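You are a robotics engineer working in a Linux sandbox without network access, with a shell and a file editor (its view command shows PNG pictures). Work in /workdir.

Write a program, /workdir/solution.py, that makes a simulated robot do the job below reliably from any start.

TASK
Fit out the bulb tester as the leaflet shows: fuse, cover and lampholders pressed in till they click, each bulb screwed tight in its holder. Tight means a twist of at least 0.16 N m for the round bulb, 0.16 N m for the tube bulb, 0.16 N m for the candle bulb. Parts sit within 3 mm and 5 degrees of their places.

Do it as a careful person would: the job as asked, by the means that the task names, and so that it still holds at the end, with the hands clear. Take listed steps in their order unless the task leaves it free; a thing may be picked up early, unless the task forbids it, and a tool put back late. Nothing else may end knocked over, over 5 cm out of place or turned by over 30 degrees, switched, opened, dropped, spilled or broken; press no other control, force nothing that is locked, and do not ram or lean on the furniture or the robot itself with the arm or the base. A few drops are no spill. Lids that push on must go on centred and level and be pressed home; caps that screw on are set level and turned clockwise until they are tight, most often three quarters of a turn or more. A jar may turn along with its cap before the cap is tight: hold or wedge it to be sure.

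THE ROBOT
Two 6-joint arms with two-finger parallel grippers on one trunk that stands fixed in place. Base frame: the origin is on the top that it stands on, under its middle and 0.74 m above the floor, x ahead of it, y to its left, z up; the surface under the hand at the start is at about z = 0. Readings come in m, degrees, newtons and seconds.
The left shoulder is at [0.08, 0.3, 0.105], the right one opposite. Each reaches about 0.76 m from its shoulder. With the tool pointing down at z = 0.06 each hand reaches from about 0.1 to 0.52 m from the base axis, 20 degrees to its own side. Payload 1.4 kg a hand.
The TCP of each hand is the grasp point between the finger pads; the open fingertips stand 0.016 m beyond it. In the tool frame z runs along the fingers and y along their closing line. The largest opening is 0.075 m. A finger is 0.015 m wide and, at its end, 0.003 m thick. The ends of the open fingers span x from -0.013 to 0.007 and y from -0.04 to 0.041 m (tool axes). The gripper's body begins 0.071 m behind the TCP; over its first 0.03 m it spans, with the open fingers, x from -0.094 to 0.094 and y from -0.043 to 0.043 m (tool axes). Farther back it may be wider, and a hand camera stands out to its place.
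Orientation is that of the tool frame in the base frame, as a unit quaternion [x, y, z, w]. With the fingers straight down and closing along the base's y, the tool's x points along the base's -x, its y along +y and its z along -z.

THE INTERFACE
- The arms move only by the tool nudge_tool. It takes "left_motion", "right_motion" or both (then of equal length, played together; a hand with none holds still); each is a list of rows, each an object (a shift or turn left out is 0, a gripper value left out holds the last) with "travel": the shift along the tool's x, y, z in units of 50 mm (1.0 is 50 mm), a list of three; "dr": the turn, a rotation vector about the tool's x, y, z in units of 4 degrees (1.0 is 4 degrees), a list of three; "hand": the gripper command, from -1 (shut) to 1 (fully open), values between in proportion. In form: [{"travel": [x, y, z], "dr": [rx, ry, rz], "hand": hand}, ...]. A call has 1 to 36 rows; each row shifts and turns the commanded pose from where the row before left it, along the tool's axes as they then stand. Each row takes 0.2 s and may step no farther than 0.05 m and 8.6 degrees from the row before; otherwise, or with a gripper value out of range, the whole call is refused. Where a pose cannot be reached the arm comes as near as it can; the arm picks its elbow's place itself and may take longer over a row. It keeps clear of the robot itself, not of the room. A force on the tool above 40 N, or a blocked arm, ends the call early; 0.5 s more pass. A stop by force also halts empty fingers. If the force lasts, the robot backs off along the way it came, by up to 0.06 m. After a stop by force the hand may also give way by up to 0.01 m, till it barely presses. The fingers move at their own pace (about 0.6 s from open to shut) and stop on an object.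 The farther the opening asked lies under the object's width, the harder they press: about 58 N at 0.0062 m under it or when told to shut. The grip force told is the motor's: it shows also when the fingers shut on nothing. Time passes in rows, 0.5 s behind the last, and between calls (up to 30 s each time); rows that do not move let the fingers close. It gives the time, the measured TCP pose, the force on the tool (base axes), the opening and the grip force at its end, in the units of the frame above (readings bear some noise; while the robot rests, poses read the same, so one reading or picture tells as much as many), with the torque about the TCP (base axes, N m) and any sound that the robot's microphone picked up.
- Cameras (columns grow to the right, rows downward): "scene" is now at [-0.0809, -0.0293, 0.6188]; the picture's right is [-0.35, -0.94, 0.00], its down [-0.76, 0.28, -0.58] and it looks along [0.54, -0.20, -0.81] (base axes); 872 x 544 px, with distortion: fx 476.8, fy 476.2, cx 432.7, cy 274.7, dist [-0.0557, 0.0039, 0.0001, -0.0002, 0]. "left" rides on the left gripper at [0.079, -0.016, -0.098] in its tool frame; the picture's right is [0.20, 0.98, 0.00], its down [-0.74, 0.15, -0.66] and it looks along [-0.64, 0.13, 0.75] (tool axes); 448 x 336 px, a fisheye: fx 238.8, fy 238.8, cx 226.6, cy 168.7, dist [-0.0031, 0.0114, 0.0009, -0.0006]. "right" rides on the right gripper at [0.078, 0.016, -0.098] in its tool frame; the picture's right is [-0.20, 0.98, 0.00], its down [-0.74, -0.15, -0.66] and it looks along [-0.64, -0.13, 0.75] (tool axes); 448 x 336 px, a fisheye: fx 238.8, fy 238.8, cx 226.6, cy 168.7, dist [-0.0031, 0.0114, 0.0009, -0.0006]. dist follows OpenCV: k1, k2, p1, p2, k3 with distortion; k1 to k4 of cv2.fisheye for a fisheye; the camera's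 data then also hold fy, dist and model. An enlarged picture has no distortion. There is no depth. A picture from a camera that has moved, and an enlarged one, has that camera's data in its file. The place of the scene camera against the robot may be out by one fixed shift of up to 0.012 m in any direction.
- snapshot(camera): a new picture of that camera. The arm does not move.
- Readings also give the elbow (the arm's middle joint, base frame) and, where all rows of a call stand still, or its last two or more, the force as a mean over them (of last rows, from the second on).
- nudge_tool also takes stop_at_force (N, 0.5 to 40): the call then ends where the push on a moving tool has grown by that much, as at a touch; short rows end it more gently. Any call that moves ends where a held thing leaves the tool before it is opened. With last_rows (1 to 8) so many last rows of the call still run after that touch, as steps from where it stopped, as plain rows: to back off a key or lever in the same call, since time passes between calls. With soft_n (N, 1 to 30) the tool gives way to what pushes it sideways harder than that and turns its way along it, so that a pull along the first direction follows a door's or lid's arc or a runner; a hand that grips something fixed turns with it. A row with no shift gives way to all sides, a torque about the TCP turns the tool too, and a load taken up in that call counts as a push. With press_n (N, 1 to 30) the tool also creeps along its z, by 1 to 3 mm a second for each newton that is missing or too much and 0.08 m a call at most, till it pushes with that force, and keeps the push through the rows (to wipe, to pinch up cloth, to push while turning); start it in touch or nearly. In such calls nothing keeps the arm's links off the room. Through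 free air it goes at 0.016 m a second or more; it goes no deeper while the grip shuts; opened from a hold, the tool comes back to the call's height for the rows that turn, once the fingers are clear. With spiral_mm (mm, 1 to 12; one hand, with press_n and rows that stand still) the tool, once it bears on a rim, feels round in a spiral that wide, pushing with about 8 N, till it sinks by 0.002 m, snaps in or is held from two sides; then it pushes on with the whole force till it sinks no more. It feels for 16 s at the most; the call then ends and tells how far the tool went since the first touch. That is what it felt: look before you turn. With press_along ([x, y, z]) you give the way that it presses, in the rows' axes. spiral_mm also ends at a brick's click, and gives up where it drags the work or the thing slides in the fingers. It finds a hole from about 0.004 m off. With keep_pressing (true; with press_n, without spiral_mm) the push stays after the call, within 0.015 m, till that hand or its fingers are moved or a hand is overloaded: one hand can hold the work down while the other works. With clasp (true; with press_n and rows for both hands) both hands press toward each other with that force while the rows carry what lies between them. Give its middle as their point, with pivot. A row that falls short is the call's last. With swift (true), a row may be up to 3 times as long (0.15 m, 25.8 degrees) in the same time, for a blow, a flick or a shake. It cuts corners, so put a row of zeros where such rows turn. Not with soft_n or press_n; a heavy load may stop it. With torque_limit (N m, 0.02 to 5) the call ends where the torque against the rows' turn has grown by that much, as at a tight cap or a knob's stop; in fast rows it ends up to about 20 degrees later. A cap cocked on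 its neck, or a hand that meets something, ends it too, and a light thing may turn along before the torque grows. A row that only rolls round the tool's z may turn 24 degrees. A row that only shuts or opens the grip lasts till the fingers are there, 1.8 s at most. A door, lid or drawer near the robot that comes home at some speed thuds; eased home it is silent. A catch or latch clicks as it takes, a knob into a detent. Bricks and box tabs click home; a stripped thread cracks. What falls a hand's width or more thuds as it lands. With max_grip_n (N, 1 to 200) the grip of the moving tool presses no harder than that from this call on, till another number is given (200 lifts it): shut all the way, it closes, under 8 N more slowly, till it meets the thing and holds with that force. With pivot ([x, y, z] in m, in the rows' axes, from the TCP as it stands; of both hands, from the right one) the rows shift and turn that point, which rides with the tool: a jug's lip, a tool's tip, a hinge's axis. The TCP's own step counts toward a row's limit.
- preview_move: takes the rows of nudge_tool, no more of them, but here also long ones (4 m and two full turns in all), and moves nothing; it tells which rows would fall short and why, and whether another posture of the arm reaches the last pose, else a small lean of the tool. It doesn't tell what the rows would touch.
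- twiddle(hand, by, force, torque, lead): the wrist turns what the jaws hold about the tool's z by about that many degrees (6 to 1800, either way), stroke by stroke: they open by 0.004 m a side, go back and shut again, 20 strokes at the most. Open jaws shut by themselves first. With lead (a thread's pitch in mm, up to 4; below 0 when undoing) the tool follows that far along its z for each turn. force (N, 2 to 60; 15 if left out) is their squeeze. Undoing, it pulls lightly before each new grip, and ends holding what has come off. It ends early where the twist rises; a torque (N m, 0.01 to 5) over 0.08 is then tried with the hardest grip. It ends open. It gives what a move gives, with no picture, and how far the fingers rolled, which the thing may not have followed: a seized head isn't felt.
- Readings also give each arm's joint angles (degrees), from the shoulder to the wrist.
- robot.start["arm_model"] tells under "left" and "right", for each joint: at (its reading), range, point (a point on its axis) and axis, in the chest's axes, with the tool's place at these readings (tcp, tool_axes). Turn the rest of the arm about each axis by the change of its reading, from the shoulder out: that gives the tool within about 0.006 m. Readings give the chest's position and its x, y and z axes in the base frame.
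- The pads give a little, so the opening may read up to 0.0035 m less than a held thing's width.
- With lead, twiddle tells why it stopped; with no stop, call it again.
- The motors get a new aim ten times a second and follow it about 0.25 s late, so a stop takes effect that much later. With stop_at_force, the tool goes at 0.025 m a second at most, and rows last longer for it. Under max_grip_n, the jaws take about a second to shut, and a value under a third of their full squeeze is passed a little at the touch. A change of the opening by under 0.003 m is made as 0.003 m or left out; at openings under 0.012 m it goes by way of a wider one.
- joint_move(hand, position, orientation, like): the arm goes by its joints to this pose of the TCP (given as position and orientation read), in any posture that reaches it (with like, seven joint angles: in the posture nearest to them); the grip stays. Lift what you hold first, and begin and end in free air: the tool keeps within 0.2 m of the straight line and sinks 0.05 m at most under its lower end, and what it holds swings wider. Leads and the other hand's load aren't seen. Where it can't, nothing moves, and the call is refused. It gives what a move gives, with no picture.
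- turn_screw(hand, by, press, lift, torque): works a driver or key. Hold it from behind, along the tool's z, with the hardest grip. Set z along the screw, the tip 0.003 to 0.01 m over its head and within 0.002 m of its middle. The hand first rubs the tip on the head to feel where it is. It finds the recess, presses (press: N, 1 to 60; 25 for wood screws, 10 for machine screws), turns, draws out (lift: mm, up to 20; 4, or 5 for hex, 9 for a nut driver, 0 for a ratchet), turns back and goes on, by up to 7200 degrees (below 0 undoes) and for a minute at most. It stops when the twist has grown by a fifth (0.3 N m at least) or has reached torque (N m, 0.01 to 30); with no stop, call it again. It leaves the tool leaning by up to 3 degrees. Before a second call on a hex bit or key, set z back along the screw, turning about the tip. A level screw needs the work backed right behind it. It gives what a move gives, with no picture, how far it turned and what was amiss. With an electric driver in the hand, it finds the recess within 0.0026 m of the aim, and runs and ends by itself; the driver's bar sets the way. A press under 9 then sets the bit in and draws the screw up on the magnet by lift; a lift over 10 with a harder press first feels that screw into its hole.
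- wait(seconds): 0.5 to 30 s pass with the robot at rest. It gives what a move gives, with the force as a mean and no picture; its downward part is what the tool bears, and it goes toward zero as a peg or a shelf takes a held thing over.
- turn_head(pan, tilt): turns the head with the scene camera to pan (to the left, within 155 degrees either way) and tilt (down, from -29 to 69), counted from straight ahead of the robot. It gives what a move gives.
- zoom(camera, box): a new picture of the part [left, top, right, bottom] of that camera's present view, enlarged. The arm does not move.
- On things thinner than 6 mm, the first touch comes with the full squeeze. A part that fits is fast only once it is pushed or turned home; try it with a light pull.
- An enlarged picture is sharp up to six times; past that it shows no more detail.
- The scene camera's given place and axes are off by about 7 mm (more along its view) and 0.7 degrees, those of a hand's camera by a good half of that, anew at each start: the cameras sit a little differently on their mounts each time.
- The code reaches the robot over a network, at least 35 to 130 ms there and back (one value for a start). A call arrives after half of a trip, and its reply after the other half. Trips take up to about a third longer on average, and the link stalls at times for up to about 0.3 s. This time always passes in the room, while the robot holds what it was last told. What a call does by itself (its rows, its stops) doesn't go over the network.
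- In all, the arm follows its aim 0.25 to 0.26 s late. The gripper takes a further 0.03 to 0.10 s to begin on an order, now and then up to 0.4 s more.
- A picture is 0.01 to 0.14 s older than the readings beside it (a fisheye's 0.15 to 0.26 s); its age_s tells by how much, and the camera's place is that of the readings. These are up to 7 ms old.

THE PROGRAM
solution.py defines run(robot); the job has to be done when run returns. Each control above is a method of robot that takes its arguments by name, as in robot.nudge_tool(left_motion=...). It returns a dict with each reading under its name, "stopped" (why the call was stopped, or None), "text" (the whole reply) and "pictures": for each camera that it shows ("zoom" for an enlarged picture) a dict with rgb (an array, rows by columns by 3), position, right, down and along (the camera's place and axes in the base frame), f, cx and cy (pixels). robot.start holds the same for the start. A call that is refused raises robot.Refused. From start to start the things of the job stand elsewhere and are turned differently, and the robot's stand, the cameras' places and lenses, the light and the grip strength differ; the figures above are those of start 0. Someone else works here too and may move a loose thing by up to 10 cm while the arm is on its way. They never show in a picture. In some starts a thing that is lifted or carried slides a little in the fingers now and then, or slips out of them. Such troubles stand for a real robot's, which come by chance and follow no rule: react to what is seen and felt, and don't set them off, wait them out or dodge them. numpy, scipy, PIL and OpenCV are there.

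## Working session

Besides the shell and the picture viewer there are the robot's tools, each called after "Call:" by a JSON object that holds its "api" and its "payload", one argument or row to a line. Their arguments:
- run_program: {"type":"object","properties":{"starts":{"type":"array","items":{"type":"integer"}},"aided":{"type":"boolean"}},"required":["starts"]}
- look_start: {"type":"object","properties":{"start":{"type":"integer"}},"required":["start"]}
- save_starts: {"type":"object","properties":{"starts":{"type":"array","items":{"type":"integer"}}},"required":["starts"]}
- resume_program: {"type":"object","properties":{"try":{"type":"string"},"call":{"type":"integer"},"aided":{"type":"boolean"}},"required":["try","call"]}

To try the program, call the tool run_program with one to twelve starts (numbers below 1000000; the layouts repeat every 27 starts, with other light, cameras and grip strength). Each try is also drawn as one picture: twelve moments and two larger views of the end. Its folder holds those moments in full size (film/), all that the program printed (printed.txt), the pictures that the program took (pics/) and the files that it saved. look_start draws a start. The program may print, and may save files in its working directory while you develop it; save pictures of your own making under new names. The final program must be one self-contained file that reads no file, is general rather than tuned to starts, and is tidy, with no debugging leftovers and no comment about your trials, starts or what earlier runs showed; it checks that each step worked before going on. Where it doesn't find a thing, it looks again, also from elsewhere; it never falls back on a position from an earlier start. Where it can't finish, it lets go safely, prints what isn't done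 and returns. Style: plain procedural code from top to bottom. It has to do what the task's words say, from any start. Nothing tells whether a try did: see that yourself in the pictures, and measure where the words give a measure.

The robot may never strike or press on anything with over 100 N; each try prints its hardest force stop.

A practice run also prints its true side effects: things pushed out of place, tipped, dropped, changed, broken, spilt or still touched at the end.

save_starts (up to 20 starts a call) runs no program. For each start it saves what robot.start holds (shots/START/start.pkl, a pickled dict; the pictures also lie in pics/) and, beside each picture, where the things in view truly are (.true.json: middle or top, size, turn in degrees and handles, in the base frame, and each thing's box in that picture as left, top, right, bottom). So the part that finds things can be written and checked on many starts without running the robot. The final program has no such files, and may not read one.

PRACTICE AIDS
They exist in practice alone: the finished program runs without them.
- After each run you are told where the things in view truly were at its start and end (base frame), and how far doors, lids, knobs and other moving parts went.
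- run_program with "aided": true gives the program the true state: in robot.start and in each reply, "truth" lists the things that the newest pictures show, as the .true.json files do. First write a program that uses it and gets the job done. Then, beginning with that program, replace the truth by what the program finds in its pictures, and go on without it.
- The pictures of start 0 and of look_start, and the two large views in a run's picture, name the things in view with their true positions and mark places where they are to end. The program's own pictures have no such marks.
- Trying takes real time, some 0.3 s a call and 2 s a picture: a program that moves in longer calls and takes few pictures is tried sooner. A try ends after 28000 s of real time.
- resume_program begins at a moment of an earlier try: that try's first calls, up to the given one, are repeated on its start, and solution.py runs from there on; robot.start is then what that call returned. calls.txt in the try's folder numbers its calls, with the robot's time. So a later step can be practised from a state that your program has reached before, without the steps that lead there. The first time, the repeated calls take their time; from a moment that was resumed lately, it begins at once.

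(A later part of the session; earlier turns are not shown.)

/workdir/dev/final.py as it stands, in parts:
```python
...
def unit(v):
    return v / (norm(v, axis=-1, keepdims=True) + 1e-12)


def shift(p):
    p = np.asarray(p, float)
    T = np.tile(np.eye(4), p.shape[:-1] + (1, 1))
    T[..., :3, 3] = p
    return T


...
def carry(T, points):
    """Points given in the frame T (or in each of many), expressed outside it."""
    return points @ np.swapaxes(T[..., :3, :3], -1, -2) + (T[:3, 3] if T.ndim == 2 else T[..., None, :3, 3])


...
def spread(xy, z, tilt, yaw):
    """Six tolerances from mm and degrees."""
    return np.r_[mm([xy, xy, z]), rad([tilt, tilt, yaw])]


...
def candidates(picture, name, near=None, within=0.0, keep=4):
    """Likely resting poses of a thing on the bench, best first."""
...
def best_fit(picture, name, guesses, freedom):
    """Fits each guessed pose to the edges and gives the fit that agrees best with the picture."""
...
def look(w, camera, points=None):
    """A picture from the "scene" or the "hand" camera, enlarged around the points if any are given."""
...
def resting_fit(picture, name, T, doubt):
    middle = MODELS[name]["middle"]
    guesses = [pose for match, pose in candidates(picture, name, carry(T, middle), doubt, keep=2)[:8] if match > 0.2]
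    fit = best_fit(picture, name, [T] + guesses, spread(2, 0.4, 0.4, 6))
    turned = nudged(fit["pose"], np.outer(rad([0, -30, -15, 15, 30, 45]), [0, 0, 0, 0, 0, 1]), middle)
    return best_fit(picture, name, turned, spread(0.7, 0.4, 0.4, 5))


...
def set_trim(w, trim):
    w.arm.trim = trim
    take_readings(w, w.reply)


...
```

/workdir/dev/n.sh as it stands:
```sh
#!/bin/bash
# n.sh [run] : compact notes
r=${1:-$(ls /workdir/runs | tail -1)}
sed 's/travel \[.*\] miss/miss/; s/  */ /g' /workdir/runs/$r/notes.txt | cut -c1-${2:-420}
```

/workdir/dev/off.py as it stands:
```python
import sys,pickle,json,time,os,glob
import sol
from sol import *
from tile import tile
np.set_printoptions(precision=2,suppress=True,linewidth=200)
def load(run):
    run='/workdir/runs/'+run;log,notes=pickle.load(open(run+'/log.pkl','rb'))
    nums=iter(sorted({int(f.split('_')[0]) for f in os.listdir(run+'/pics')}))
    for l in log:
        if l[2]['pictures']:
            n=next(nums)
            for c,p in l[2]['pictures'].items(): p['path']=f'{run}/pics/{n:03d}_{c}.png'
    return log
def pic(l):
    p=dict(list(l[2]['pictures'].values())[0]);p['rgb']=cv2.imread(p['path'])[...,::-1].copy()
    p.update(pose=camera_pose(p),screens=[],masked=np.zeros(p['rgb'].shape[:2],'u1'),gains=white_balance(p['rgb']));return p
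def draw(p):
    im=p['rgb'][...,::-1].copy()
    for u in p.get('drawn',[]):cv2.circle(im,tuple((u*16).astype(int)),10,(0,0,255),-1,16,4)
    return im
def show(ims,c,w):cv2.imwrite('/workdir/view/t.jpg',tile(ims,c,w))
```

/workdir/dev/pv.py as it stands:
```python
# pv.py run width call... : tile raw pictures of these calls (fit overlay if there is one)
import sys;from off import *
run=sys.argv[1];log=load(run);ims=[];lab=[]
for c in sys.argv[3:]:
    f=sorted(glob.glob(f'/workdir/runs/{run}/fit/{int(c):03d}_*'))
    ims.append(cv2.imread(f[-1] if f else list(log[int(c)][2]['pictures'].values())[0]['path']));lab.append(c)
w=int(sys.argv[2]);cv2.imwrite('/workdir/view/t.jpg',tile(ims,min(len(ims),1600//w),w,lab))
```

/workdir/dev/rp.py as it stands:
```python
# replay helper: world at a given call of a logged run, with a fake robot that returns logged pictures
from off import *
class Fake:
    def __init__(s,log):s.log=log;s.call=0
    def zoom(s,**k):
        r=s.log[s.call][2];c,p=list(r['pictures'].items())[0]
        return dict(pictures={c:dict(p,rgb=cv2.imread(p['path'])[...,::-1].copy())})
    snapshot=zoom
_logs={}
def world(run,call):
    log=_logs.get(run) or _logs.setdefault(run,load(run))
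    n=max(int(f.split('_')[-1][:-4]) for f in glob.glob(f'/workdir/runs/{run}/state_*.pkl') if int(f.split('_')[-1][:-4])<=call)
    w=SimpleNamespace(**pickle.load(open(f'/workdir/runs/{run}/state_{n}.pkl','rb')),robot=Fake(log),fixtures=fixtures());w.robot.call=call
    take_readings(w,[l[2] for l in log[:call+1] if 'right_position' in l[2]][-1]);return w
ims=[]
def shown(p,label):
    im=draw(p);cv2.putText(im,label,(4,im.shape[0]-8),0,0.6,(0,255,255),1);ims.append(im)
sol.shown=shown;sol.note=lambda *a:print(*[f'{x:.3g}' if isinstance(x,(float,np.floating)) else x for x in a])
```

Call:
{"api": "run_program", "payload": {
  "starts": [27,56,58,59,62,63,64,65,67,71,72,74],
  "aided": true
}}

```text
start 27: the program ran to its end; ended at 1022 s after 523 calls; force stops 0; side effects: none; picture: runs/033_start27/film.png
truly, at the start (base frame, m): white lampholder middle [0.186, -0.195, 0.022], turned 150.0 degrees; round bulb middle [0.193, -0.315, 0.019], turned 84.0 degrees; black lampholder middle [0.19, 0.208, 0.022], turned -124.0 degrees; tube bulb middle [0.279, -0.678, 0.014], turned -126.0 degrees; brown lampholder middle [0.432, -0.157, 0.015], turned 127.0 degrees; candle bulb middle [0.373, -0.403, 0.019], turned -73.0 degrees; cartridge fuse middle [0.323, -0.588, 0.005], turned 110.0 degrees; fuse cover middle [0.159, -0.031, 0.014], turned -29.0 degrees; fuse cradle middle [0.32, -0.48, 0.012], turned -90.0 degrees; leaflet middle [0.622, -0.145, 0.133], turned -83.0 degrees; bulb block middle [0.23, -0.49, 0.012], turned -90.0 degrees
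truly, at the end (base frame, m): white lampholder middle [0.34, -0.075, 0.051], turned 179.0 degrees; round bulb middle [0.339, -0.075, 0.096], turned 57.0 degrees; black lampholder middle [0.34, -0.16, 0.05], turned 179.0 degrees; tube bulb middle [0.34, -0.16, 0.101], turned -46.0 degrees; brown lampholder middle [0.34, -0.24, 0.05], turned 178.0 degrees; candle bulb middle [0.34, -0.24, 0.104], turned -16.0 degrees; fuse cover middle [0.34, -0.32, 0.05], turned -90.0 degrees
The tester is fitted out.

start 56: the program ran to its end; ended at 940 s after 475 calls; force stops 0; side effects: none; picture: runs/033_start56/film.png
truly, at the start (base frame, m): white lampholder middle [0.296, 0.077, 0.022], turned -129.0 degrees; round bulb middle [0.164, -0.235, 0.019], turned -160.0 degrees; black lampholder middle [0.201, 0.109, 0.022], turned 10.0 degrees; tube bulb middle [0.24, -0.197, 0.014], turned -120.0 degrees; brown lampholder middle [0.108, 0.045, 0.015], turned -94.0 degrees; candle bulb middle [0.457, -0.559, 0.017], turned -74.0 degrees; cartridge fuse middle [0.342, -0.291, 0.005], turned -23.0 degrees; fuse cover middle [0.35, -0.008, 0.014], turned -5.0 degrees; fuse cradle middle [0.495, -0.325, 0.012], turned -45.0 degrees; bulb block middle [0.438, -0.396, 0.012], turned -45.0 degrees; leaflet middle [0.562, 0.085, 0.133], turned -57.0 degrees
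truly, at the end (base frame, m): white lampholder middle [0.223, -0.025, 0.05], turned -46.0 degrees; round bulb middle [0.222, -0.025, 0.095], turned 72.0 degrees; black lampholder middle [0.283, -0.085, 0.05], turned 44.0 degrees; tube bulb middle [0.282, -0.084, 0.101], turned 88.0 degrees; brown lampholder middle [0.339, -0.141, 0.05], turned -137.0 degrees; candle bulb middle [0.339, -0.141, 0.105], turned 89.0 degrees; fuse cover middle [0.396, -0.198, 0.05], turned -45.0 degrees
Setback: the cartridge fuse is not where it was
The tester is fitted out.

start 58: the program ran to its end; ended at 1071 s after 552 calls; force stops 0; side effects: none; picture: runs/033_start58/film.png
truly, at the start (base frame, m): white lampholder middle [0.095, -0.074, 0.022], turned -116.0 degrees; round bulb middle [0.337, -0.249, 0.019], turned 110.0 degrees; black lampholder middle [0.202, 0.071, 0.022], turned -98.0 degrees; tube bulb middle [0.612, -0.426, 0.014], turned -144.0 degrees; brown lampholder middle [0.176, -0.195, 0.015], turned -12.0 degrees; candle bulb middle [0.381, -0.359, 0.017], turned 35.0 degrees; cartridge fuse middle [0.638, -0.317, 0.005], turned 29.0 degrees; fuse cover middle [0.315, -0.166, 0.014], turned -23.0 degrees; leaflet middle [0.54, 0.203, 0.133], turned -52.0 degrees; bulb block middle [0.509, -0.396, 0.012], turned -45.0 degrees; fuse cradle middle [0.566, -0.325, 0.012], turned -45.0 degrees
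truly, at the end (base frame, m): white lampholder middle [0.293, -0.025, 0.05], turned 134.0 degrees; round bulb middle [0.294, -0.024, 0.095], turned 59.0 degrees; black lampholder middle [0.353, -0.085, 0.05], turned -137.0 degrees; tube bulb middle [0.353, -0.085, 0.101], turned 31.0 degrees; brown lampholder middle [0.41, -0.141, 0.05], turned -137.0 degrees; candle bulb middle [0.41, -0.141, 0.104], turned 28.0 degrees; cartridge fuse middle [0.467, -0.198, 0.052], turned 135.0 degrees; fuse cover middle [0.467, -0.198, 0.05], turned -45.0 degrees
Setback: the grip on the cartridge fuse missed
Setback: the cartridge fuse is not where it was
The tester is fitted out.

start 59: the program ran to its end; ended at 1065 s after 540 calls; force stops 0; side effects: none; picture: runs/033_start59/film.png
truly, at the start (base frame, m): white lampholder middle [0.122, -0.101, 0.022], turned -129.0 degrees; round bulb middle [0.401, -0.508, 0.02], turned -151.0 degrees; black lampholder middle [0.436, 0.02, 0.022], turned 36.0 degrees; tube bulb middle [0.384, -0.398, 0.014], turned -84.0 degrees; brown lampholder middle [0.472, 0.172, 0.015], turned 106.0 degrees; candle bulb middle [0.076, -0.542, 0.017], turned -172.0 degrees; cartridge fuse middle [0.218, -0.609, 0.005], turned 161.0 degrees; fuse cover middle [0.331, 0.22, 0.014], turned -143.0 degrees; fuse cradle middle [0.32, -0.48, 0.012], turned -90.0 degrees; leaflet middle [0.651, -0.276, 0.133], turned -73.0 degrees; bulb block middle [0.23, -0.49, 0.012], turned -90.0 degrees
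truly, at the end (base frame, m): white lampholder middle [0.34, -0.075, 0.05], turned 179.0 degrees; round bulb middle [0.34, -0.075, 0.095], turned 40.0 degrees; black lampholder middle [0.34, -0.16, 0.05], turned -2.0 degrees; tube bulb middle [0.34, -0.16, 0.101], turned 59.0 degrees; brown lampholder middle [0.34, -0.24, 0.05], turned 178.0 degrees; candle bulb middle [0.339, -0.239, 0.105], turned -17.0 degrees; fuse cover middle [0.34, -0.32, 0.05], turned 90.0 degrees
The tester is fitted out.

start 62: the program ran to its end; ended at 937 s after 488 calls; force stops 0; side effects: none; picture: runs/033_start62/film.png
truly, at the start (base frame, m): white lampholder middle [0.339, -0.226, 0.022], turned -58.0 degrees; round bulb middle [0.225, -0.36, 0.019], turned 173.0 degrees; black lampholder middle [0.161, -0.044, 0.022], turned 178.0 degrees; tube bulb middle [0.475, -0.523, 0.014], turned -76.0 degrees; brown lampholder middle [0.233, 0.141, 0.015], turned 65.0 degrees; candle bulb middle [0.17, -0.21, 0.017], turned 154.0 degrees; cartridge fuse middle [0.348, -0.307, 0.005], turned -63.0 degrees; fuse cover middle [0.197, -0.109, 0.014], turned 59.0 degrees; bulb block middle [0.509, -0.396, 0.012], turned -45.0 degrees; fuse cradle middle [0.566, -0.325, 0.012], turned -45.0 degrees; leaflet middle [0.608, -0.019, 0.133], turned -50.0 degrees
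truly, at the end (base frame, m): white lampholder middle [0.293, -0.025, 0.05], turned 44.0 degrees; round bulb middle [0.293, -0.024, 0.095], turned 59.0 degrees; black lampholder middle [0.353, -0.085, 0.05], turned 43.0 degrees; tube bulb middle [0.353, -0.085, 0.101], turned 58.0 degrees; brown lampholder middle [0.41, -0.141, 0.05], turned -137.0 degrees; candle bulb middle [0.41, -0.141, 0.104], turned 89.0 degrees; fuse cover middle [0.467, -0.198, 0.05], turned -45.0 degrees
The tester is fitted out.

start 63: the program ran to its end; ended at 1018 s after 506 calls; force stops 1, the hardest at 46 N; side effects: none; picture: runs/033_start63/film.png
truly, at the start (base frame, m): white lampholder middle [0.17, -0.234, 0.022], turned -133.0 degrees; round bulb middle [0.221, -0.759, 0.019], turned -97.0 degrees; black lampholder middle [0.206, -0.102, 0.022], turned 50.0 degrees; tube bulb middle [0.162, -0.36, 0.014], turned -148.0 degrees; brown lampholder middle [0.365, 0.169, 0.015], turned -46.0 degrees; candle bulb middle [0.247, -0.22, 0.017], turned -111.0 degrees; cartridge fuse middle [0.356, -0.497, 0.005], turned 8.0 degrees; fuse cover middle [0.486, -0.148, 0.014], turned -8.0 degrees; leaflet middle [0.528, -0.406, 0.133], turned -90.0 degrees; fuse cradle middle [0.375, -0.537, 0.012], turned -67.0 degrees; bulb block middle [0.23, -0.59, 0.012], turned -90.0 degrees
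truly, at the end (base frame, m): white lampholder middle [0.34, -0.175, 0.05], turned -91.0 degrees; round bulb middle [0.34, -0.175, 0.095], turned -61.0 degrees; black lampholder middle [0.34, -0.26, 0.05], turned -1.0 degrees; tube bulb middle [0.34, -0.259, 0.101], turned 43.0 degrees; brown lampholder middle [0.34, -0.34, 0.05], turned 178.0 degrees; candle bulb middle [0.339, -0.339, 0.105], turned -3.0 degrees; fuse cover middle [0.34, -0.42, 0.05], turned -90.0 degrees
Setback: the brown lampholder is not where it was
The tester is fitted out.

start 64: the program ran to its end; ended at 949 s after 484 calls; force stops 0; side effects: none; picture: runs/033_start64/film.png
truly, at the start (base frame, m): white lampholder middle [0.216, -0.149, 0.022], turned 62.0 degrees; round bulb middle [0.36, -0.391, 0.019], turned -123.0 degrees; black lampholder middle [0.191, 0.157, 0.022], turned -41.0 degrees; tube bulb middle [0.539, -0.235, 0.014], turned 54.0 degrees; brown lampholder middle [0.239, 0.077, 0.015], turned -4.0 degrees; candle bulb middle [0.234, -0.284, 0.017], turned -103.0 degrees; cartridge fuse middle [0.386, -0.293, 0.005], turned -90.0 degrees; fuse cover middle [0.164, -0.053, 0.014], turned -20.0 degrees; fuse cradle middle [0.566, -0.396, 0.012], turned -45.0 degrees; bulb block middle [0.509, -0.467, 0.012], turned -45.0 degrees; leaflet middle [0.644, -0.015, 0.133], turned -53.0 degrees
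truly, at the end (base frame, m): white lampholder middle [0.293, -0.095, 0.051], turned 44.0 degrees; round bulb middle [0.293, -0.094, 0.096], turned 29.0 degrees; black lampholder middle [0.354, -0.155, 0.05], turned -47.0 degrees; tube bulb middle [0.354, -0.155, 0.101], turned -11.0 degrees; brown lampholder middle [0.41, -0.212, 0.05], turned -137.0 degrees; candle bulb middle [0.411, -0.211, 0.105], turned 60.0 degrees; fuse cover middle [0.467, -0.269, 0.05], turned -45.0 degrees
The tester is fitted out.

start 65: the program ran to its end; ended at 1082 s after 550 calls; force stops 0; side effects: none; picture: runs/033_start65/film.png
truly, at the start (base frame, m): white lampholder middle [0.161, 0.056, 0.022], turned -83.0 degrees; round bulb middle [0.3, -0.287, 0.019], turned -123.0 degrees; black lampholder middle [0.147, -0.105, 0.022], turned -36.0 degrees; tube bulb middle [0.232, -0.229, 0.014], turned -66.0 degrees; brown lampholder middle [0.182, 0.146, 0.015], turned -111.0 degrees; candle bulb middle [0.634, -0.306, 0.017], turned 11.0 degrees; cartridge fuse middle [0.315, -0.139, 0.005], turned -30.0 degrees; fuse cover middle [0.143, -0.2, 0.014], turned 122.0 degrees; bulb block middle [0.509, -0.396, 0.012], turned -45.0 degrees; fuse cradle middle [0.566, -0.325, 0.012], turned -45.0 degrees; leaflet middle [0.483, 0.132, 0.133], turned -61.0 degrees
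truly, at the end (base frame, m): white lampholder middle [0.293, -0.025, 0.051], turned -136.0 degrees; round bulb middle [0.292, -0.025, 0.096], turned 59.0 degrees; black lampholder middle [0.353, -0.085, 0.05], turned -46.0 degrees; tube bulb middle [0.353, -0.084, 0.101], turned 27.0 degrees; brown lampholder middle [0.41, -0.141, 0.051], turned -137.0 degrees; candle bulb middle [0.409, -0.14, 0.105], turned 82.0 degrees; fuse cover middle [0.467, -0.198, 0.05], turned -45.0 degrees
The tester is fitted out.

start 67: the program ran to its end; ended at 1032 s after 519 calls; force stops 0; side effects: none; picture: runs/033_start67/film.png
truly, at the start (base frame, m): white lampholder middle [0.185, -0.181, 0.022], turned 24.0 degrees; round bulb middle [0.603, -0.256, 0.019], turned -8.0 degrees; black lampholder middle [0.25, 0.018, 0.022], turned -38.0 degrees; tube bulb middle [0.645, -0.368, 0.014], turned 50.0 degrees; brown lampholder middle [0.131, -0.051, 0.015], turned -172.0 degrees; candle bulb middle [0.265, -0.39, 0.017], turned -86.0 degrees; cartridge fuse middle [0.325, -0.296, 0.005], turned 64.0 degrees; fuse cover middle [0.209, -0.31, 0.014], turned -106.0 degrees; fuse cradle middle [0.566, -0.396, 0.012], turned -45.0 degrees; bulb block middle [0.509, -0.467, 0.012], turned -45.0 degrees; leaflet middle [0.668, -0.015, 0.133], turned -57.0 degrees
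truly, at the end (base frame, m): white lampholder middle [0.293, -0.095, 0.05], turned 44.0 degrees; round bulb middle [0.293, -0.095, 0.095], turned 59.0 degrees; black lampholder middle [0.353, -0.155, 0.05], turned -46.0 degrees; tube bulb middle [0.353, -0.154, 0.101], turned -64.0 degrees; brown lampholder middle [0.41, -0.212, 0.051], turned -137.0 degrees; candle bulb middle [0.408, -0.211, 0.105], turned 55.0 degrees; fuse cover middle [0.467, -0.269, 0.05], turned 135.0 degrees
Setback: the tube bulb slipped out of the fingers
The tester is fitted out.

start 71: the program ran to its end; ended at 1062 s after 559 calls; force stops 0; side effects: none; picture: runs/033_start71/film.png
truly, at the start (base frame, m): white lampholder middle [0.254, -0.294, 0.022], turned -27.0 degrees; round bulb middle [0.585, -0.167, 0.019], turned 22.0 degrees; black lampholder middle [0.204, -0.192, 0.022], turned 144.0 degrees; tube bulb middle [0.298, -0.146, 0.014], turned -125.0 degrees; brown lampholder middle [0.252, 0.139, 0.015], turned 91.0 degrees; candle bulb middle [0.616, -0.342, 0.017], turned 57.0 degrees; cartridge fuse middle [0.515, -0.235, 0.005], turned 13.0 degrees; fuse cover middle [0.124, 0.07, 0.014], turned 133.0 degrees; bulb block middle [0.474, -0.361, 0.012], turned -45.0 degrees; fuse cradle middle [0.53, -0.29, 0.012], turned -45.0 degrees; leaflet middle [0.641, 0.051, 0.133], turned -52.0 degrees
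truly, at the end (base frame, m): white lampholder middle [0.258, 0.01, 0.05], turned 44.0 degrees; round bulb middle [0.257, 0.01, 0.095], turned 73.0 degrees; black lampholder middle [0.318, -0.05, 0.05], turned 133.0 degrees; tube bulb middle [0.318, -0.05, 0.101], turned 59.0 degrees; brown lampholder middle [0.374, -0.106, 0.05], turned -137.0 degrees; candle bulb middle [0.374, -0.106, 0.105], turned 28.0 degrees; fuse cover middle [0.431, -0.163, 0.05], turned -45.0 degrees
The tester is fitted out.

start 72: the program ran to its end; ended at 1018 s after 525 calls; force stops 0; side effects: none; picture: runs/033_start72/film.png
truly, at the start (base frame, m): white lampholder middle [0.182, -0.187, 0.022], turned -64.0 degrees; round bulb middle [0.23, -0.318, 0.019], turned 110.0 degrees; black lampholder middle [0.152, 0.034, 0.022], turned -4.0 degrees; tube bulb middle [0.271, -0.233, 0.014], turned -44.0 degrees; brown lampholder middle [0.235, -0.112, 0.015], turned 89.0 degrees; candle bulb middle [0.736, -0.257, 0.017], turned 44.0 degrees; cartridge fuse middle [0.348, -0.19, 0.005], turned -137.0 degrees; fuse cover middle [0.271, 0.108, 0.014], turned 2.0 degrees; bulb block middle [0.509, -0.396, 0.012], turned -45.0 degrees; fuse cradle middle [0.566, -0.325, 0.012], turned -45.0 degrees; leaflet middle [0.551, 0.131, 0.133], turned -32.0 degrees
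truly, at the end (base frame, m): white lampholder middle [0.293, -0.025, 0.05], turned -46.0 degrees; round bulb middle [0.293, -0.025, 0.095], turned 59.0 degrees; black lampholder middle [0.353, -0.085, 0.05], turned -46.0 degrees; tube bulb middle [0.353, -0.085, 0.101], turned 88.0 degrees; brown lampholder middle [0.41, -0.142, 0.05], turned -137.0 degrees; candle bulb middle [0.41, -0.142, 0.105], turned -7.0 degrees; fuse cover middle [0.467, -0.198, 0.05], turned 135.0 degrees
The tester is fitted out.

start 74: the program ran to its end; ended at 1025 s after 523 calls; force stops 0; side effects: none; picture: runs/033_start74/film.png
truly, at the start (base frame, m): white lampholder middle [0.179, -0.226, 0.022], turned 100.0 degrees; round bulb middle [0.613, -0.164, 0.019], turned 115.0 degrees; black lampholder middle [0.043, -0.097, 0.022], turned 122.0 degrees; tube bulb middle [0.313, -0.316, 0.014], turned -41.0 degrees; brown lampholder middle [0.154, 0.134, 0.015], turned -125.0 degrees; candle bulb middle [0.247, -0.194, 0.017], turned -165.0 degrees; cartridge fuse middle [0.499, -0.477, 0.005], turned -46.0 degrees; fuse cover middle [0.12, 0.042, 0.014], turned -149.0 degrees; bulb block middle [0.474, -0.361, 0.012], turned -45.0 degrees; fuse cradle middle [0.53, -0.29, 0.012], turned -45.0 degrees; leaflet middle [0.514, 0.136, 0.133], turned -60.0 degrees
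truly, at the end (base frame, m): white lampholder middle [0.258, 0.011, 0.05], turned 134.0 degrees; round bulb middle [0.258, 0.011, 0.095], turned 12.0 degrees; black lampholder middle [0.318, -0.049, 0.05], turned 133.0 degrees; tube bulb middle [0.318, -0.049, 0.101], turned 60.0 degrees; brown lampholder middle [0.375, -0.106, 0.05], turned -137.0 degrees; candle bulb middle [0.374, -0.106, 0.105], turned 58.0 degrees; fuse cover middle [0.431, -0.163, 0.05], turned 134.0 degrees
The tester is fitted out.
```

```bash
cd /workdir/dev; ./n.sh 033_start63 260 | grep -v path | grep -B12 -A8 -m1 "force"; echo; ./n.sh 033_start58 200 | grep -v path | grep -B22 -A16 -m1 SETBACK
```

```text
 [-0.04 1.4 -0.06 0.94 -2.86 3.23]
 [-1.26 0.8 -0.12 0.82 0.45 2.97]]
[75 128s r382] SAVED 75
[75 128s r387] awkward cartridge fuse 1.91 [1.28] 37.7 at [-6.76 1.67 0.02] y up 0.00457
[75 128s r388] plan cartridge fuse stop 12 cost 3.64 0.499 0.236 tilts [40.3 25.1] [-1. -1.]
[77 138s r394] miss [ 0.45 -1.28 -4.07] [-0.35 0.06 -0.34]
[80 139s r401] FREE FIT 0.633 124 0.649 126 [ 662.24 -307.84 6.37] -0.0143
[80 139s r401] inspect hand cartridge fuse 0.587 0.587 0.633 124 60.5 False
[80 139s r401] hand sees cartridge fuse [17.68 1.41 0.7 ] [-0.06 -0.21 -0.22]
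[80 139s r402] awkward cartridge fuse 2.44 [1.25] 37.8 at [-6.93 0.75 -0.01] y up 0.000503
[80 139s r403] plan cartridge fuse stop 3 cost 4.12 1.05 0.141 tilts [46.84 31.33] [-1. -1.]
[81 144s r407] miss [ 0.7 2.27 -1.1 ] [-0.17 0.24 0.23]
[84 146s r413] FREE FIT 0.587 115 0.688 148 [ 660.35 -305.97 4.69] -0.0503
[84 146s r413] inspect hand cartridge fuse 0.43 0.43 0.587 115 51.7 False
[84 146s r413] hand sees cartridge fuse [-0.91 0.91 -0.24] [ 0.64 -0.22 1.01]
[85 150s r415] miss [0.51 1.08 2.67] [ 0.42 -0.48 0.36]
[86 151s r416] miss [-0.12 -2.34 -2.22] [-0.21 0.3 -0.3 ]
[87 152s r417] miss [-0.73 -0.8 -2.87] [-0.22 0.29 -0.3 ]
[88 154s r418] miss [ 0.06 -0.26 -4.4 ] [ 0.09 0.4 -0.04]
[89 155s r419] miss [-0.74 0.68 -0.91] [-0.02 0.39 0.22]
[90 156s r420] miss [0.36 0.21 1.38] [ 0.06 -0.12 0.27]
[91 159s r422] jaws 0.4 0.2 None
[91 159s r422] SETBACK fit_part the grip on the cartridge fuse missed
[94 163s r425] miss [2.19 1.53 6.33] [ 0.02 -1.22 -0.22]
[94 163s r425] SAVED 94
[94 163s r426] awkward cartridge fuse 1.96 [0.25] 37.8 at [-4.57 3.42 0.07] y up -0.00631
[94 163s r427] plan cartridge fuse stop 8 cost 4.92 1.57 0.498 tilts [29.64 0.49] [ 1. -1.]
[95 172s r432] miss [ 0.27 -1.97 -8.16] [-0.13 0.67 0.08]
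[98 173s r437] FREE FIT 0 0 0.638 134 [ 646.73 -291.35 18.96] 0.95
[98 173s r437] inspect hand cartridge fuse 0 0 0 0 0 False
[98 173s r437] SETBACK fit_part the cartridge fuse is not where it was
[100 178s r440] SAVED 100
[102 188s r447] miss [-1.32 -1.14 0.81] [-0.33 0.05 -0.28]
[103 188s r454] FREE FIT 0.388 78 0.71 71 [ 481.03 -189.31 40.94] 0.0594
[103 188s r454] inspect scene cartridge fuse 0.09 0.09 0.388 78 25 False
[106 194s r461] overview -25 0.93 885
[107 194s r471] inspect scene cartridge fuse 0.794 0.794 0.944 203 96.4 False
[107 194s r471] vs truth whila [5 1 0] roubu [7 4 1] blala [4 2 0] tubbu [9 6 0] brola [6 2 0] canbu [8 4 0] carfu [7 6 0] fusco [6 3 0] leale [ 5 6 -2] bulbl [9 5 0] fuscr [ 8 5 -1]
[107 194s r472] awkward cartridge fuse 2.08 [0.37] 37.9 at [-4.19 4.66 0.14] y up 0.00368
```

```bash
cd /workdir/dev; ./n.sh 033_start63 360 | grep -v path | grep -v torque_limit| grep -B12 -A8 -m1 "stopped"; ./n.sh 033_start58 400 | grep -m1 "vs truth";  ./n.sh 033_start58 400 | grep "inspect scene cart" | head -3; python pv.py 033_start58 500 18 79 80 84 98 107
```

```text
[18 25s r270] vs truth whila [5 1 0] roubu [7 4 1] blala [4 2 0] tubbu [9 6 0] brola [6 2 0] canbu [8 4 0] carfu [7 7 0] fusco [6 3 0] leale [ 5 6 -2] bulbl [9 5 0] fuscr [ 8 5 -1]
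[18 25s r270] inspect scene cartridge fuse 0.784 0.784 0.93 198 94.4 False
[103 188s r454] inspect scene cartridge fuse 0.09 0.09 0.388 78 25 False
[107 194s r471] inspect scene cartridge fuse 0.794 0.794 0.944 203 96.4 False
```

View /workdir/view/t.jpg

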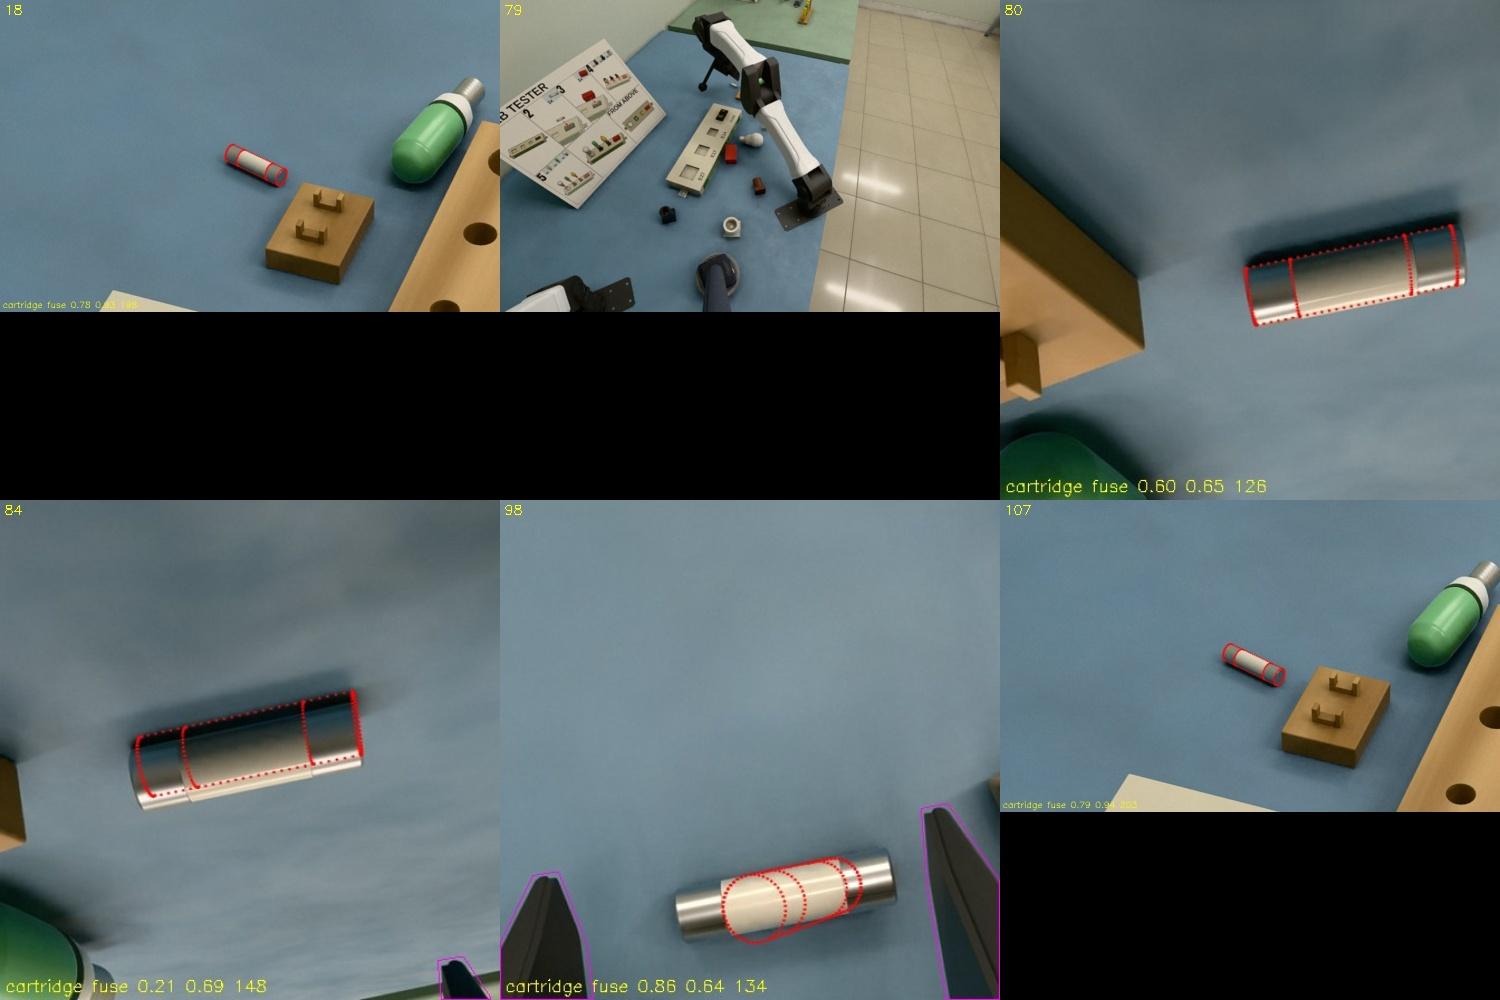

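```bash
cd /workdir/dev; cat > t13.py <<'E'
from rp import *
log=load('033_start63')
for i,l in enumerate(log):
    r=l[2]
    if r.get('stopped') and 'torque grew' not in r['stopped']: print(i,r['stopped'],r['right_force'],{k:v for k,v in l[1].items() if 'motion' not in k},len(l[1]['right_motion']))
E
python t13.py; nproc; cat > t17.py <<'E'
from rp import *
import re
from multiprocessing import Pool
sol.note=lambda *a:None; sol.shown=lambda *a:None
def one(run):
    out=[];log=load(run)
    for line in open(f'/workdir/runs/{run}/notes.txt'):
        m=re.match(r'\[(\d+) .*inspect hand (.*?) [-\d]',line)
        if not m: continue
        c,name=int(m[1]),m[2]
        w=world(run,c);set_trim(w,np.eye(4));w.held=None
        tr=[t for t in log[c][2].get('truth') or [] if t['name']==name]
        if not tr: continue
        p=look(w,'hand',np.zeros((1,3)))
        g=[T for _,T in candidates(p,name,np.array(tr[0]['centre']),.03,keep=3)[:8]]
        if not g: continue
        f=best_fit(p,name,g,spread(2,.4,.4,6));f=resting_fit(p,name,f['pose'],.012)
        mid=carry(f['pose'],MODELS[name]['middle']);ray=unit(p['pose'][:3,3]-mid)
        f2=best_fit(p,name,shift(np.outer(mm([-15,-10,-5,0,5,10,15]),ray))@f['pose'],spread(2,2,.5,3))
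        d=gap(f['pose'],f2['pose'],MODELS[name]['middle'])[:3]*1000
        out.append((run,c,name,np.degrees(np.arcsin(ray[2])),norm(mid[:2]-[.06,-.3]),f['share'],f2['share'],d[2],d@ray))
    return out
runs=[os.path.basename(r) for r in sorted(glob.glob('/workdir/runs/03[03]_*'))]
R=sum(Pool(6).map(one,runs),[]);pickle.dump(R,open('hand.pkl','wb'))
for n in [p.name for p in PARTS]:
    a=np.array([r[3:] for r in R if r[2]==n]);print(n,len(a),'share',a[:,2].mean().round(2),a[:,3].mean().round(2),'dz mean/sd',a[:,4].mean().round(1),a[:,4].std().round(1))
for r in R:
    if r[6]-r[5]>.06 or abs(r[8])>6 or r[5]<.8: print(r[:3],np.array(r[3:]))
E
OMP_NUM_THREADS=1 timeout 570 python t17.py
```

```text
264 stopped in row 1 (right hand): the force on the tool passed its limit at 46 N (the readings are from after the stop); the commanded pose is now the measured one [-0.5, -0.2, 0.5] {} 3
2
cartridge fuse 42 share 0.91 0.93 dz mean/sd 0.1 1.7
fuse cover 27 share 1.0 1.0 dz mean/sd -0.1 0.3
white lampholder 25 share 0.95 0.95 dz mean/sd -0.0 0.0
black lampholder 24 share 0.97 0.97 dz mean/sd -0.1 0.2
brown lampholder 54 share 0.97 0.98 dz mean/sd -0.3 0.8
round bulb 38 share 0.91 0.91 dz mean/sd -0.0 0.2
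tube bulb 37 share 0.92 0.93 dz mean/sd -0.0 0.3
candle bulb 39 share 0.91 0.92 dz mean/sd -0.0 0.2
('030_start22', 80, 'cartridge fuse') [ 31.24   0.56   0.32   0.31  -6.71 -12.72]
('030_start22', 107, 'cartridge fuse') [40.98  0.54  0.66  0.67 -1.1  -1.74]
('033_start27', 459, 'candle bulb') [84.19  0.17  0.87  0.93 -0.16 -0.17]
('033_start56', 408, 'candle bulb') [60.7   0.48  0.85  0.93  0.27  0.24]
('033_start58', 80, 'cartridge fuse') [31.51  0.6   0.65  0.94  4.97  9.08]
('033_start58', 84, 'cartridge fuse') [24.01  0.6   0.6   0.96  4.56 10.56]
('033_start74', 453, 'candle bulb') [84.79  0.22  0.8   0.79  0.17  0.17]
```

```bash
cd /workdir/dev; ./n.sh 033_start63 260 | grep -a "^\[2\(4[5-9]\|5[0-9]\|6[0-9]\) "; cat > t13.py <<'E'
from rp import *
log=load('033_start63')
for i in range(258,268):
    r=log[i][2]
    if 'right_force' in r: print(i,r['right_position'],r['right_force'],r['right_wrist_torque'],r['right_gripper_width'],r['right_joint angles'],len(log[i][1]['right_motion']),log[i][1]['right_motion'][0])
E
python t13.py; ./n.sh 033_start58 300 | grep -A15 errors
```

```text
[245 418s r718] held 0.955 107 [ 0.13 -0.06 1.65] [-0.12 0.71 0.5 ]
[245 418s r719] path [18. 43. 50. 50. 50. 50. 50. 40. 38. 32. 39. 46. 25.] 15
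[246 424s r726] miss [ 1. -1.08 -1.8 ] [ 0.25 0.21 -0.06]
[247 425s r727] miss [0.74 0.12 1.22] [ 0.01 -0.55 0.2 ]
[248 425s r728] trim 0.791 117 [-0.19 0.19 0.19] [-0.16 0.08 -0.01]
[249 425s r731] held 0.884 199 [-5.43 -0.16 9.11] [ 9.21 -15.56 6.09]
[250 429s r735] miss [-0.98 0.62 1.65] [-0.1 0.76 0.24]
[251 429s r736] trim 0.792 103 [ 0.07 -0.85 0.22] [0.05 0.09 0.13]
[252 429s r738] held 0.902 248 [-0.18 -0. 0.26] [-0.43 0.17 -0.19]
[253 432s r739] miss [ 0.35 0.39 -0.39] [-0.07 -0.12 -0.29]
[254 433s r740] miss [-0.44 -0.46 -1.54] [-0.01 0.16 -0.14]
[254 433s r740] lower [ 0.44 0.46 10.42] strain [ 1.64 0.69 -2.99] F [-0.8 -0.1 -0.3]
[255 434s r741] miss [-0.12 -0.88 -1.29] [-0.03 0.26 -0.13]
[255 434s r741] lower [0.12 0.88 7.21] strain [ 0.47 -0.67 -4.57] F [-1.4 -0.3 1.5]
[256 435s r742] miss [-0.4 -0.52 -3.03] [-0.13 0.16 0.18]
[256 435s r742] lower [0.4 0.52 5.75] strain [ 0.75 -2.02 -5.94] F [-4.2 0.6 5.4]
[257 436s r744] miss [-0.1 -0.42 -3.37] [-0.04 0.28 0.23]
[257 436s r744] lower [0.1 0.42 4.62] strain [ 0.15 -2.23 -9.03] F [-7. 0.6 7.3]
[258 437s r745] miss [-0.11 0.02 -1.93] [-0.2 0.26 0.3 ]
[258 437s r745] lower [ 0.11 -0.02 4.53] strain [ 0.39 -2.59 -10. ] F [-4.5 1.1 7.8]
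[259 438s r746] miss [-0.28 0.01 0.19] [-0.08 0.26 -0.03]
[259 438s r746] lower [ 0.28 -0.01 4.33] strain [ 0.31 -2.1 -10. ] F [-5.3 1. 7.1]
[260 441s r750] press 12 73.1
[261 443s r752] nudge {} F [ 2.4 -1. 12.8] M [ 0.04 -0.21 -0.01] open 25.2 40.9 ["right hand out of reach, approached as far as the arm can: row 7 (row 7: the arm would meet the robot's body; short by 0.013 m and 3.0 degrees)"]
[261 443s r752] press 20 66.4
[262 444s r753] nudge {} F [ 0.5 -1.5 13.3] M [ 0.01 -0.27 0.02] open 25.2 40.5 ["right hand out of reach, approached as far as the arm can: row 1 (row 1: the arm would meet the robot's body; short by 0.015 m and 3.0 degrees)"]
[262 444s r753] press 28 66.5
[262 444s r753] set in brown lampholder [-5.34 -0.71 -2.26]
[265 448s r756] miss [8.61 0.68 8.55] [-0.69 -3.63 1.07]
[265 448s r757] plan brown lampholder stop 1 cost 0.341 0.112 0.23 tilts [1.05 0. ] [ 1. -1.]
[265 448s r757] path [22. 41. 50. 50. 50. 50. 50. 50. 50. 50. 50. 50. 25.] 15.3
[266 452s r759] miss [-2.1 -3.64 8.39] [-1.4 0.6 0.54]
[269 453s r767] FREE FIT 0.559 118 0.808 172 [ 347.53 -334.67 55.53] 1
[269 453s r767] inspect hand brown lampholder 0.09 0.851 0.808 172 58 False
[269 453s r767] SETBACK fit_part the brown lampholder is not where it was
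258 [0.3235, -0.3458, 0.0841] [-4.5, 1.1, 7.8] [0.05, 0.14, -0.03] 0.0252 [-19.9, -30.9, 0.0, 145.9, 22.1, 66.9, -27.2] 2 {'travel': [0.033858799999999994, -0.0058319999999999995, 0.0259678], 'dr': [-0.045988170947277966, 0.06446190589623231, -0.03606568785120236]}
259 [0.3237, -0.3458, 0.0839] [-5.3, 1.0, 7.1] [0.07, 0.11, 0.0] 0.0252 [-19.9, -30.8, 0.0, 145.8, 22.1, 66.8, -27.6] 2 {'travel': [0.0014734, 0.0010011999999999998, 0.0008509999999999999], 'dr': [-0.03163901592602162, 0.06958987816265318, -0.07412240404048434]}
260 [0.3236, -0.3458, 0.0844] [1.7, -0.1, -1.4] [0.02, -0.01, -0.01] 0.0252 [-19.8, -31.1, 0.0, 146.0, 21.9, 67.0, -27.4] 12 {'travel': [0.11007779999999999, 0.08315739999999999, -0.052025999999999996], 'dr': [-0.11686476907834618, 0.32482581687792733, 0.2618342639234495]}
261 [0.3189, -0.3458, 0.0772] [2.4, -1.0, 12.8] [0.04, -0.21, -0.01] 0.0252 [-19.5, -31.0, 0.0, 146.8, 22.3, 68.1, -27.4] 16 {'travel': [0.3101694, 0.11333579999999999, 0.010999], 'dr': [-0.19654586640774097, 0.7483781346742956, 0.3316824028122579]}
262 [0.319, -0.346, 0.0773] [0.5, -1.5, 13.3] [0.01, -0.27, 0.02] 0.0252 [-19.5, -31.0, 0.0, 146.8, 22.2, 68.0, -27.4] 20 {'travel': [0.28498819999999997, 0.10386019999999999, 0.0141792], 'dr': [-0.21495886783041146, 0.7086950777835348, 0.28782921584908616]}
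263 [0.319, -0.346, 0.0773] [1.2, -1.0, 12.0] [0.01, -0.23, 0.0] 0.0252 [-19.5, -31.0, 0.0, 146.8, 22.2, 68.0, -27.4] 3 {'travel': [0.0, -0.0, 0.0], 'dr': [-0.0, 0.0, 0.0]}
264 [0.3131, -0.3442, 0.0677] [-0.5, -0.2, 0.5] [-0.02, -0.09, 0.04] 0.037 [-19.7, -30.5, 0.0, 147.9, 22.5, 68.0, -27.7] 3 {'hand': -0.008000000000000007}
265 [0.2839, -0.352, 0.1004] [0.9, 0.9, -1.4] [0.0, 0.01, -0.03] 0.037 [-24.5, -36.8, 0.0, 141.7, 38.1, 66.4, -31.2] 7 {'travel': [-0.017749599999999997, -0.004104, -0.0578106], 'dr': [0.016232324054402572, -0.019919593944966982, -0.01113342939608459]}
266 [0.3325, -0.3364, 0.0904] [-2.0, -0.3, 0.1] [0.03, -0.03, 0.03] 0.037 [-8.0, 7.8, 0.0, 103.7, 65.6, 86.2, -11.6] 13 {'travel': [-0.08949099999999999, -0.052884, -0.0619862], 'dr': [0.06325998368149663, -0.009105588519667824, -0.40947316913606735]}
267 [0.3327, -0.3365, 0.0904] [-0.2, 0.0, -0.2] [0.06, -0.03, -0.01] 0.037 [-8.1, 7.8, 0.0, 103.7, 65.5, 86.1, -11.6] 3 {'hand': 0.029333333333333433}
[75 128s r382] errors [ 0.1 0.54 0.46 3.73 1.03 0.76 -0. 0.03 -0.02 0.51 1.13 0.2 ] [ 23.67 0.54 -2.27 6.91 -17.33 16.6 -1.13 -2.25 6.29 0.1 0.21 2.45 0.16 1.85 0.55] 
 [[ 0.24 -0.27 0.31 0.14 11.62 1.62]
 [ 0.21 -1.04 0.56 -1.03 0.4 -1.61]
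 [ 0.27 -0.14 -0.45 0.19 7.96 1.24]
 [-0.28 -0.11 0.42 -1.57 -2.25 2.08]
 [ 0.05 0.32 1.11 2.72 0.24 2.29]
 [ 0.4 -1.31 1.02 -5.05 2.19 -3.88]
 [ 0.04 -0.07 -0.11 1.35 -1.89 -1.59]
 [-0.42 0.92 0.35 2.45 0.3 0.41]
 [ 0.1 0.01 0.15 -1.29 -2.29 1.99]
 [ 0.54 -0.78 0.44 -0.68 -0.8 -1.21]
 [-0.6 -0.12 -0.3 3.17 2.66 -0.49]
 [-0.34 -1.85 0.28 -4.28 1.41 -4.64]
 [-0.04 1.4 -0.06 0.94 -2.86 3.23]
 [-1.26 0.8 -0.12 0.82 0.45 2.97]]
[75 128s r382] SAVED 75
```

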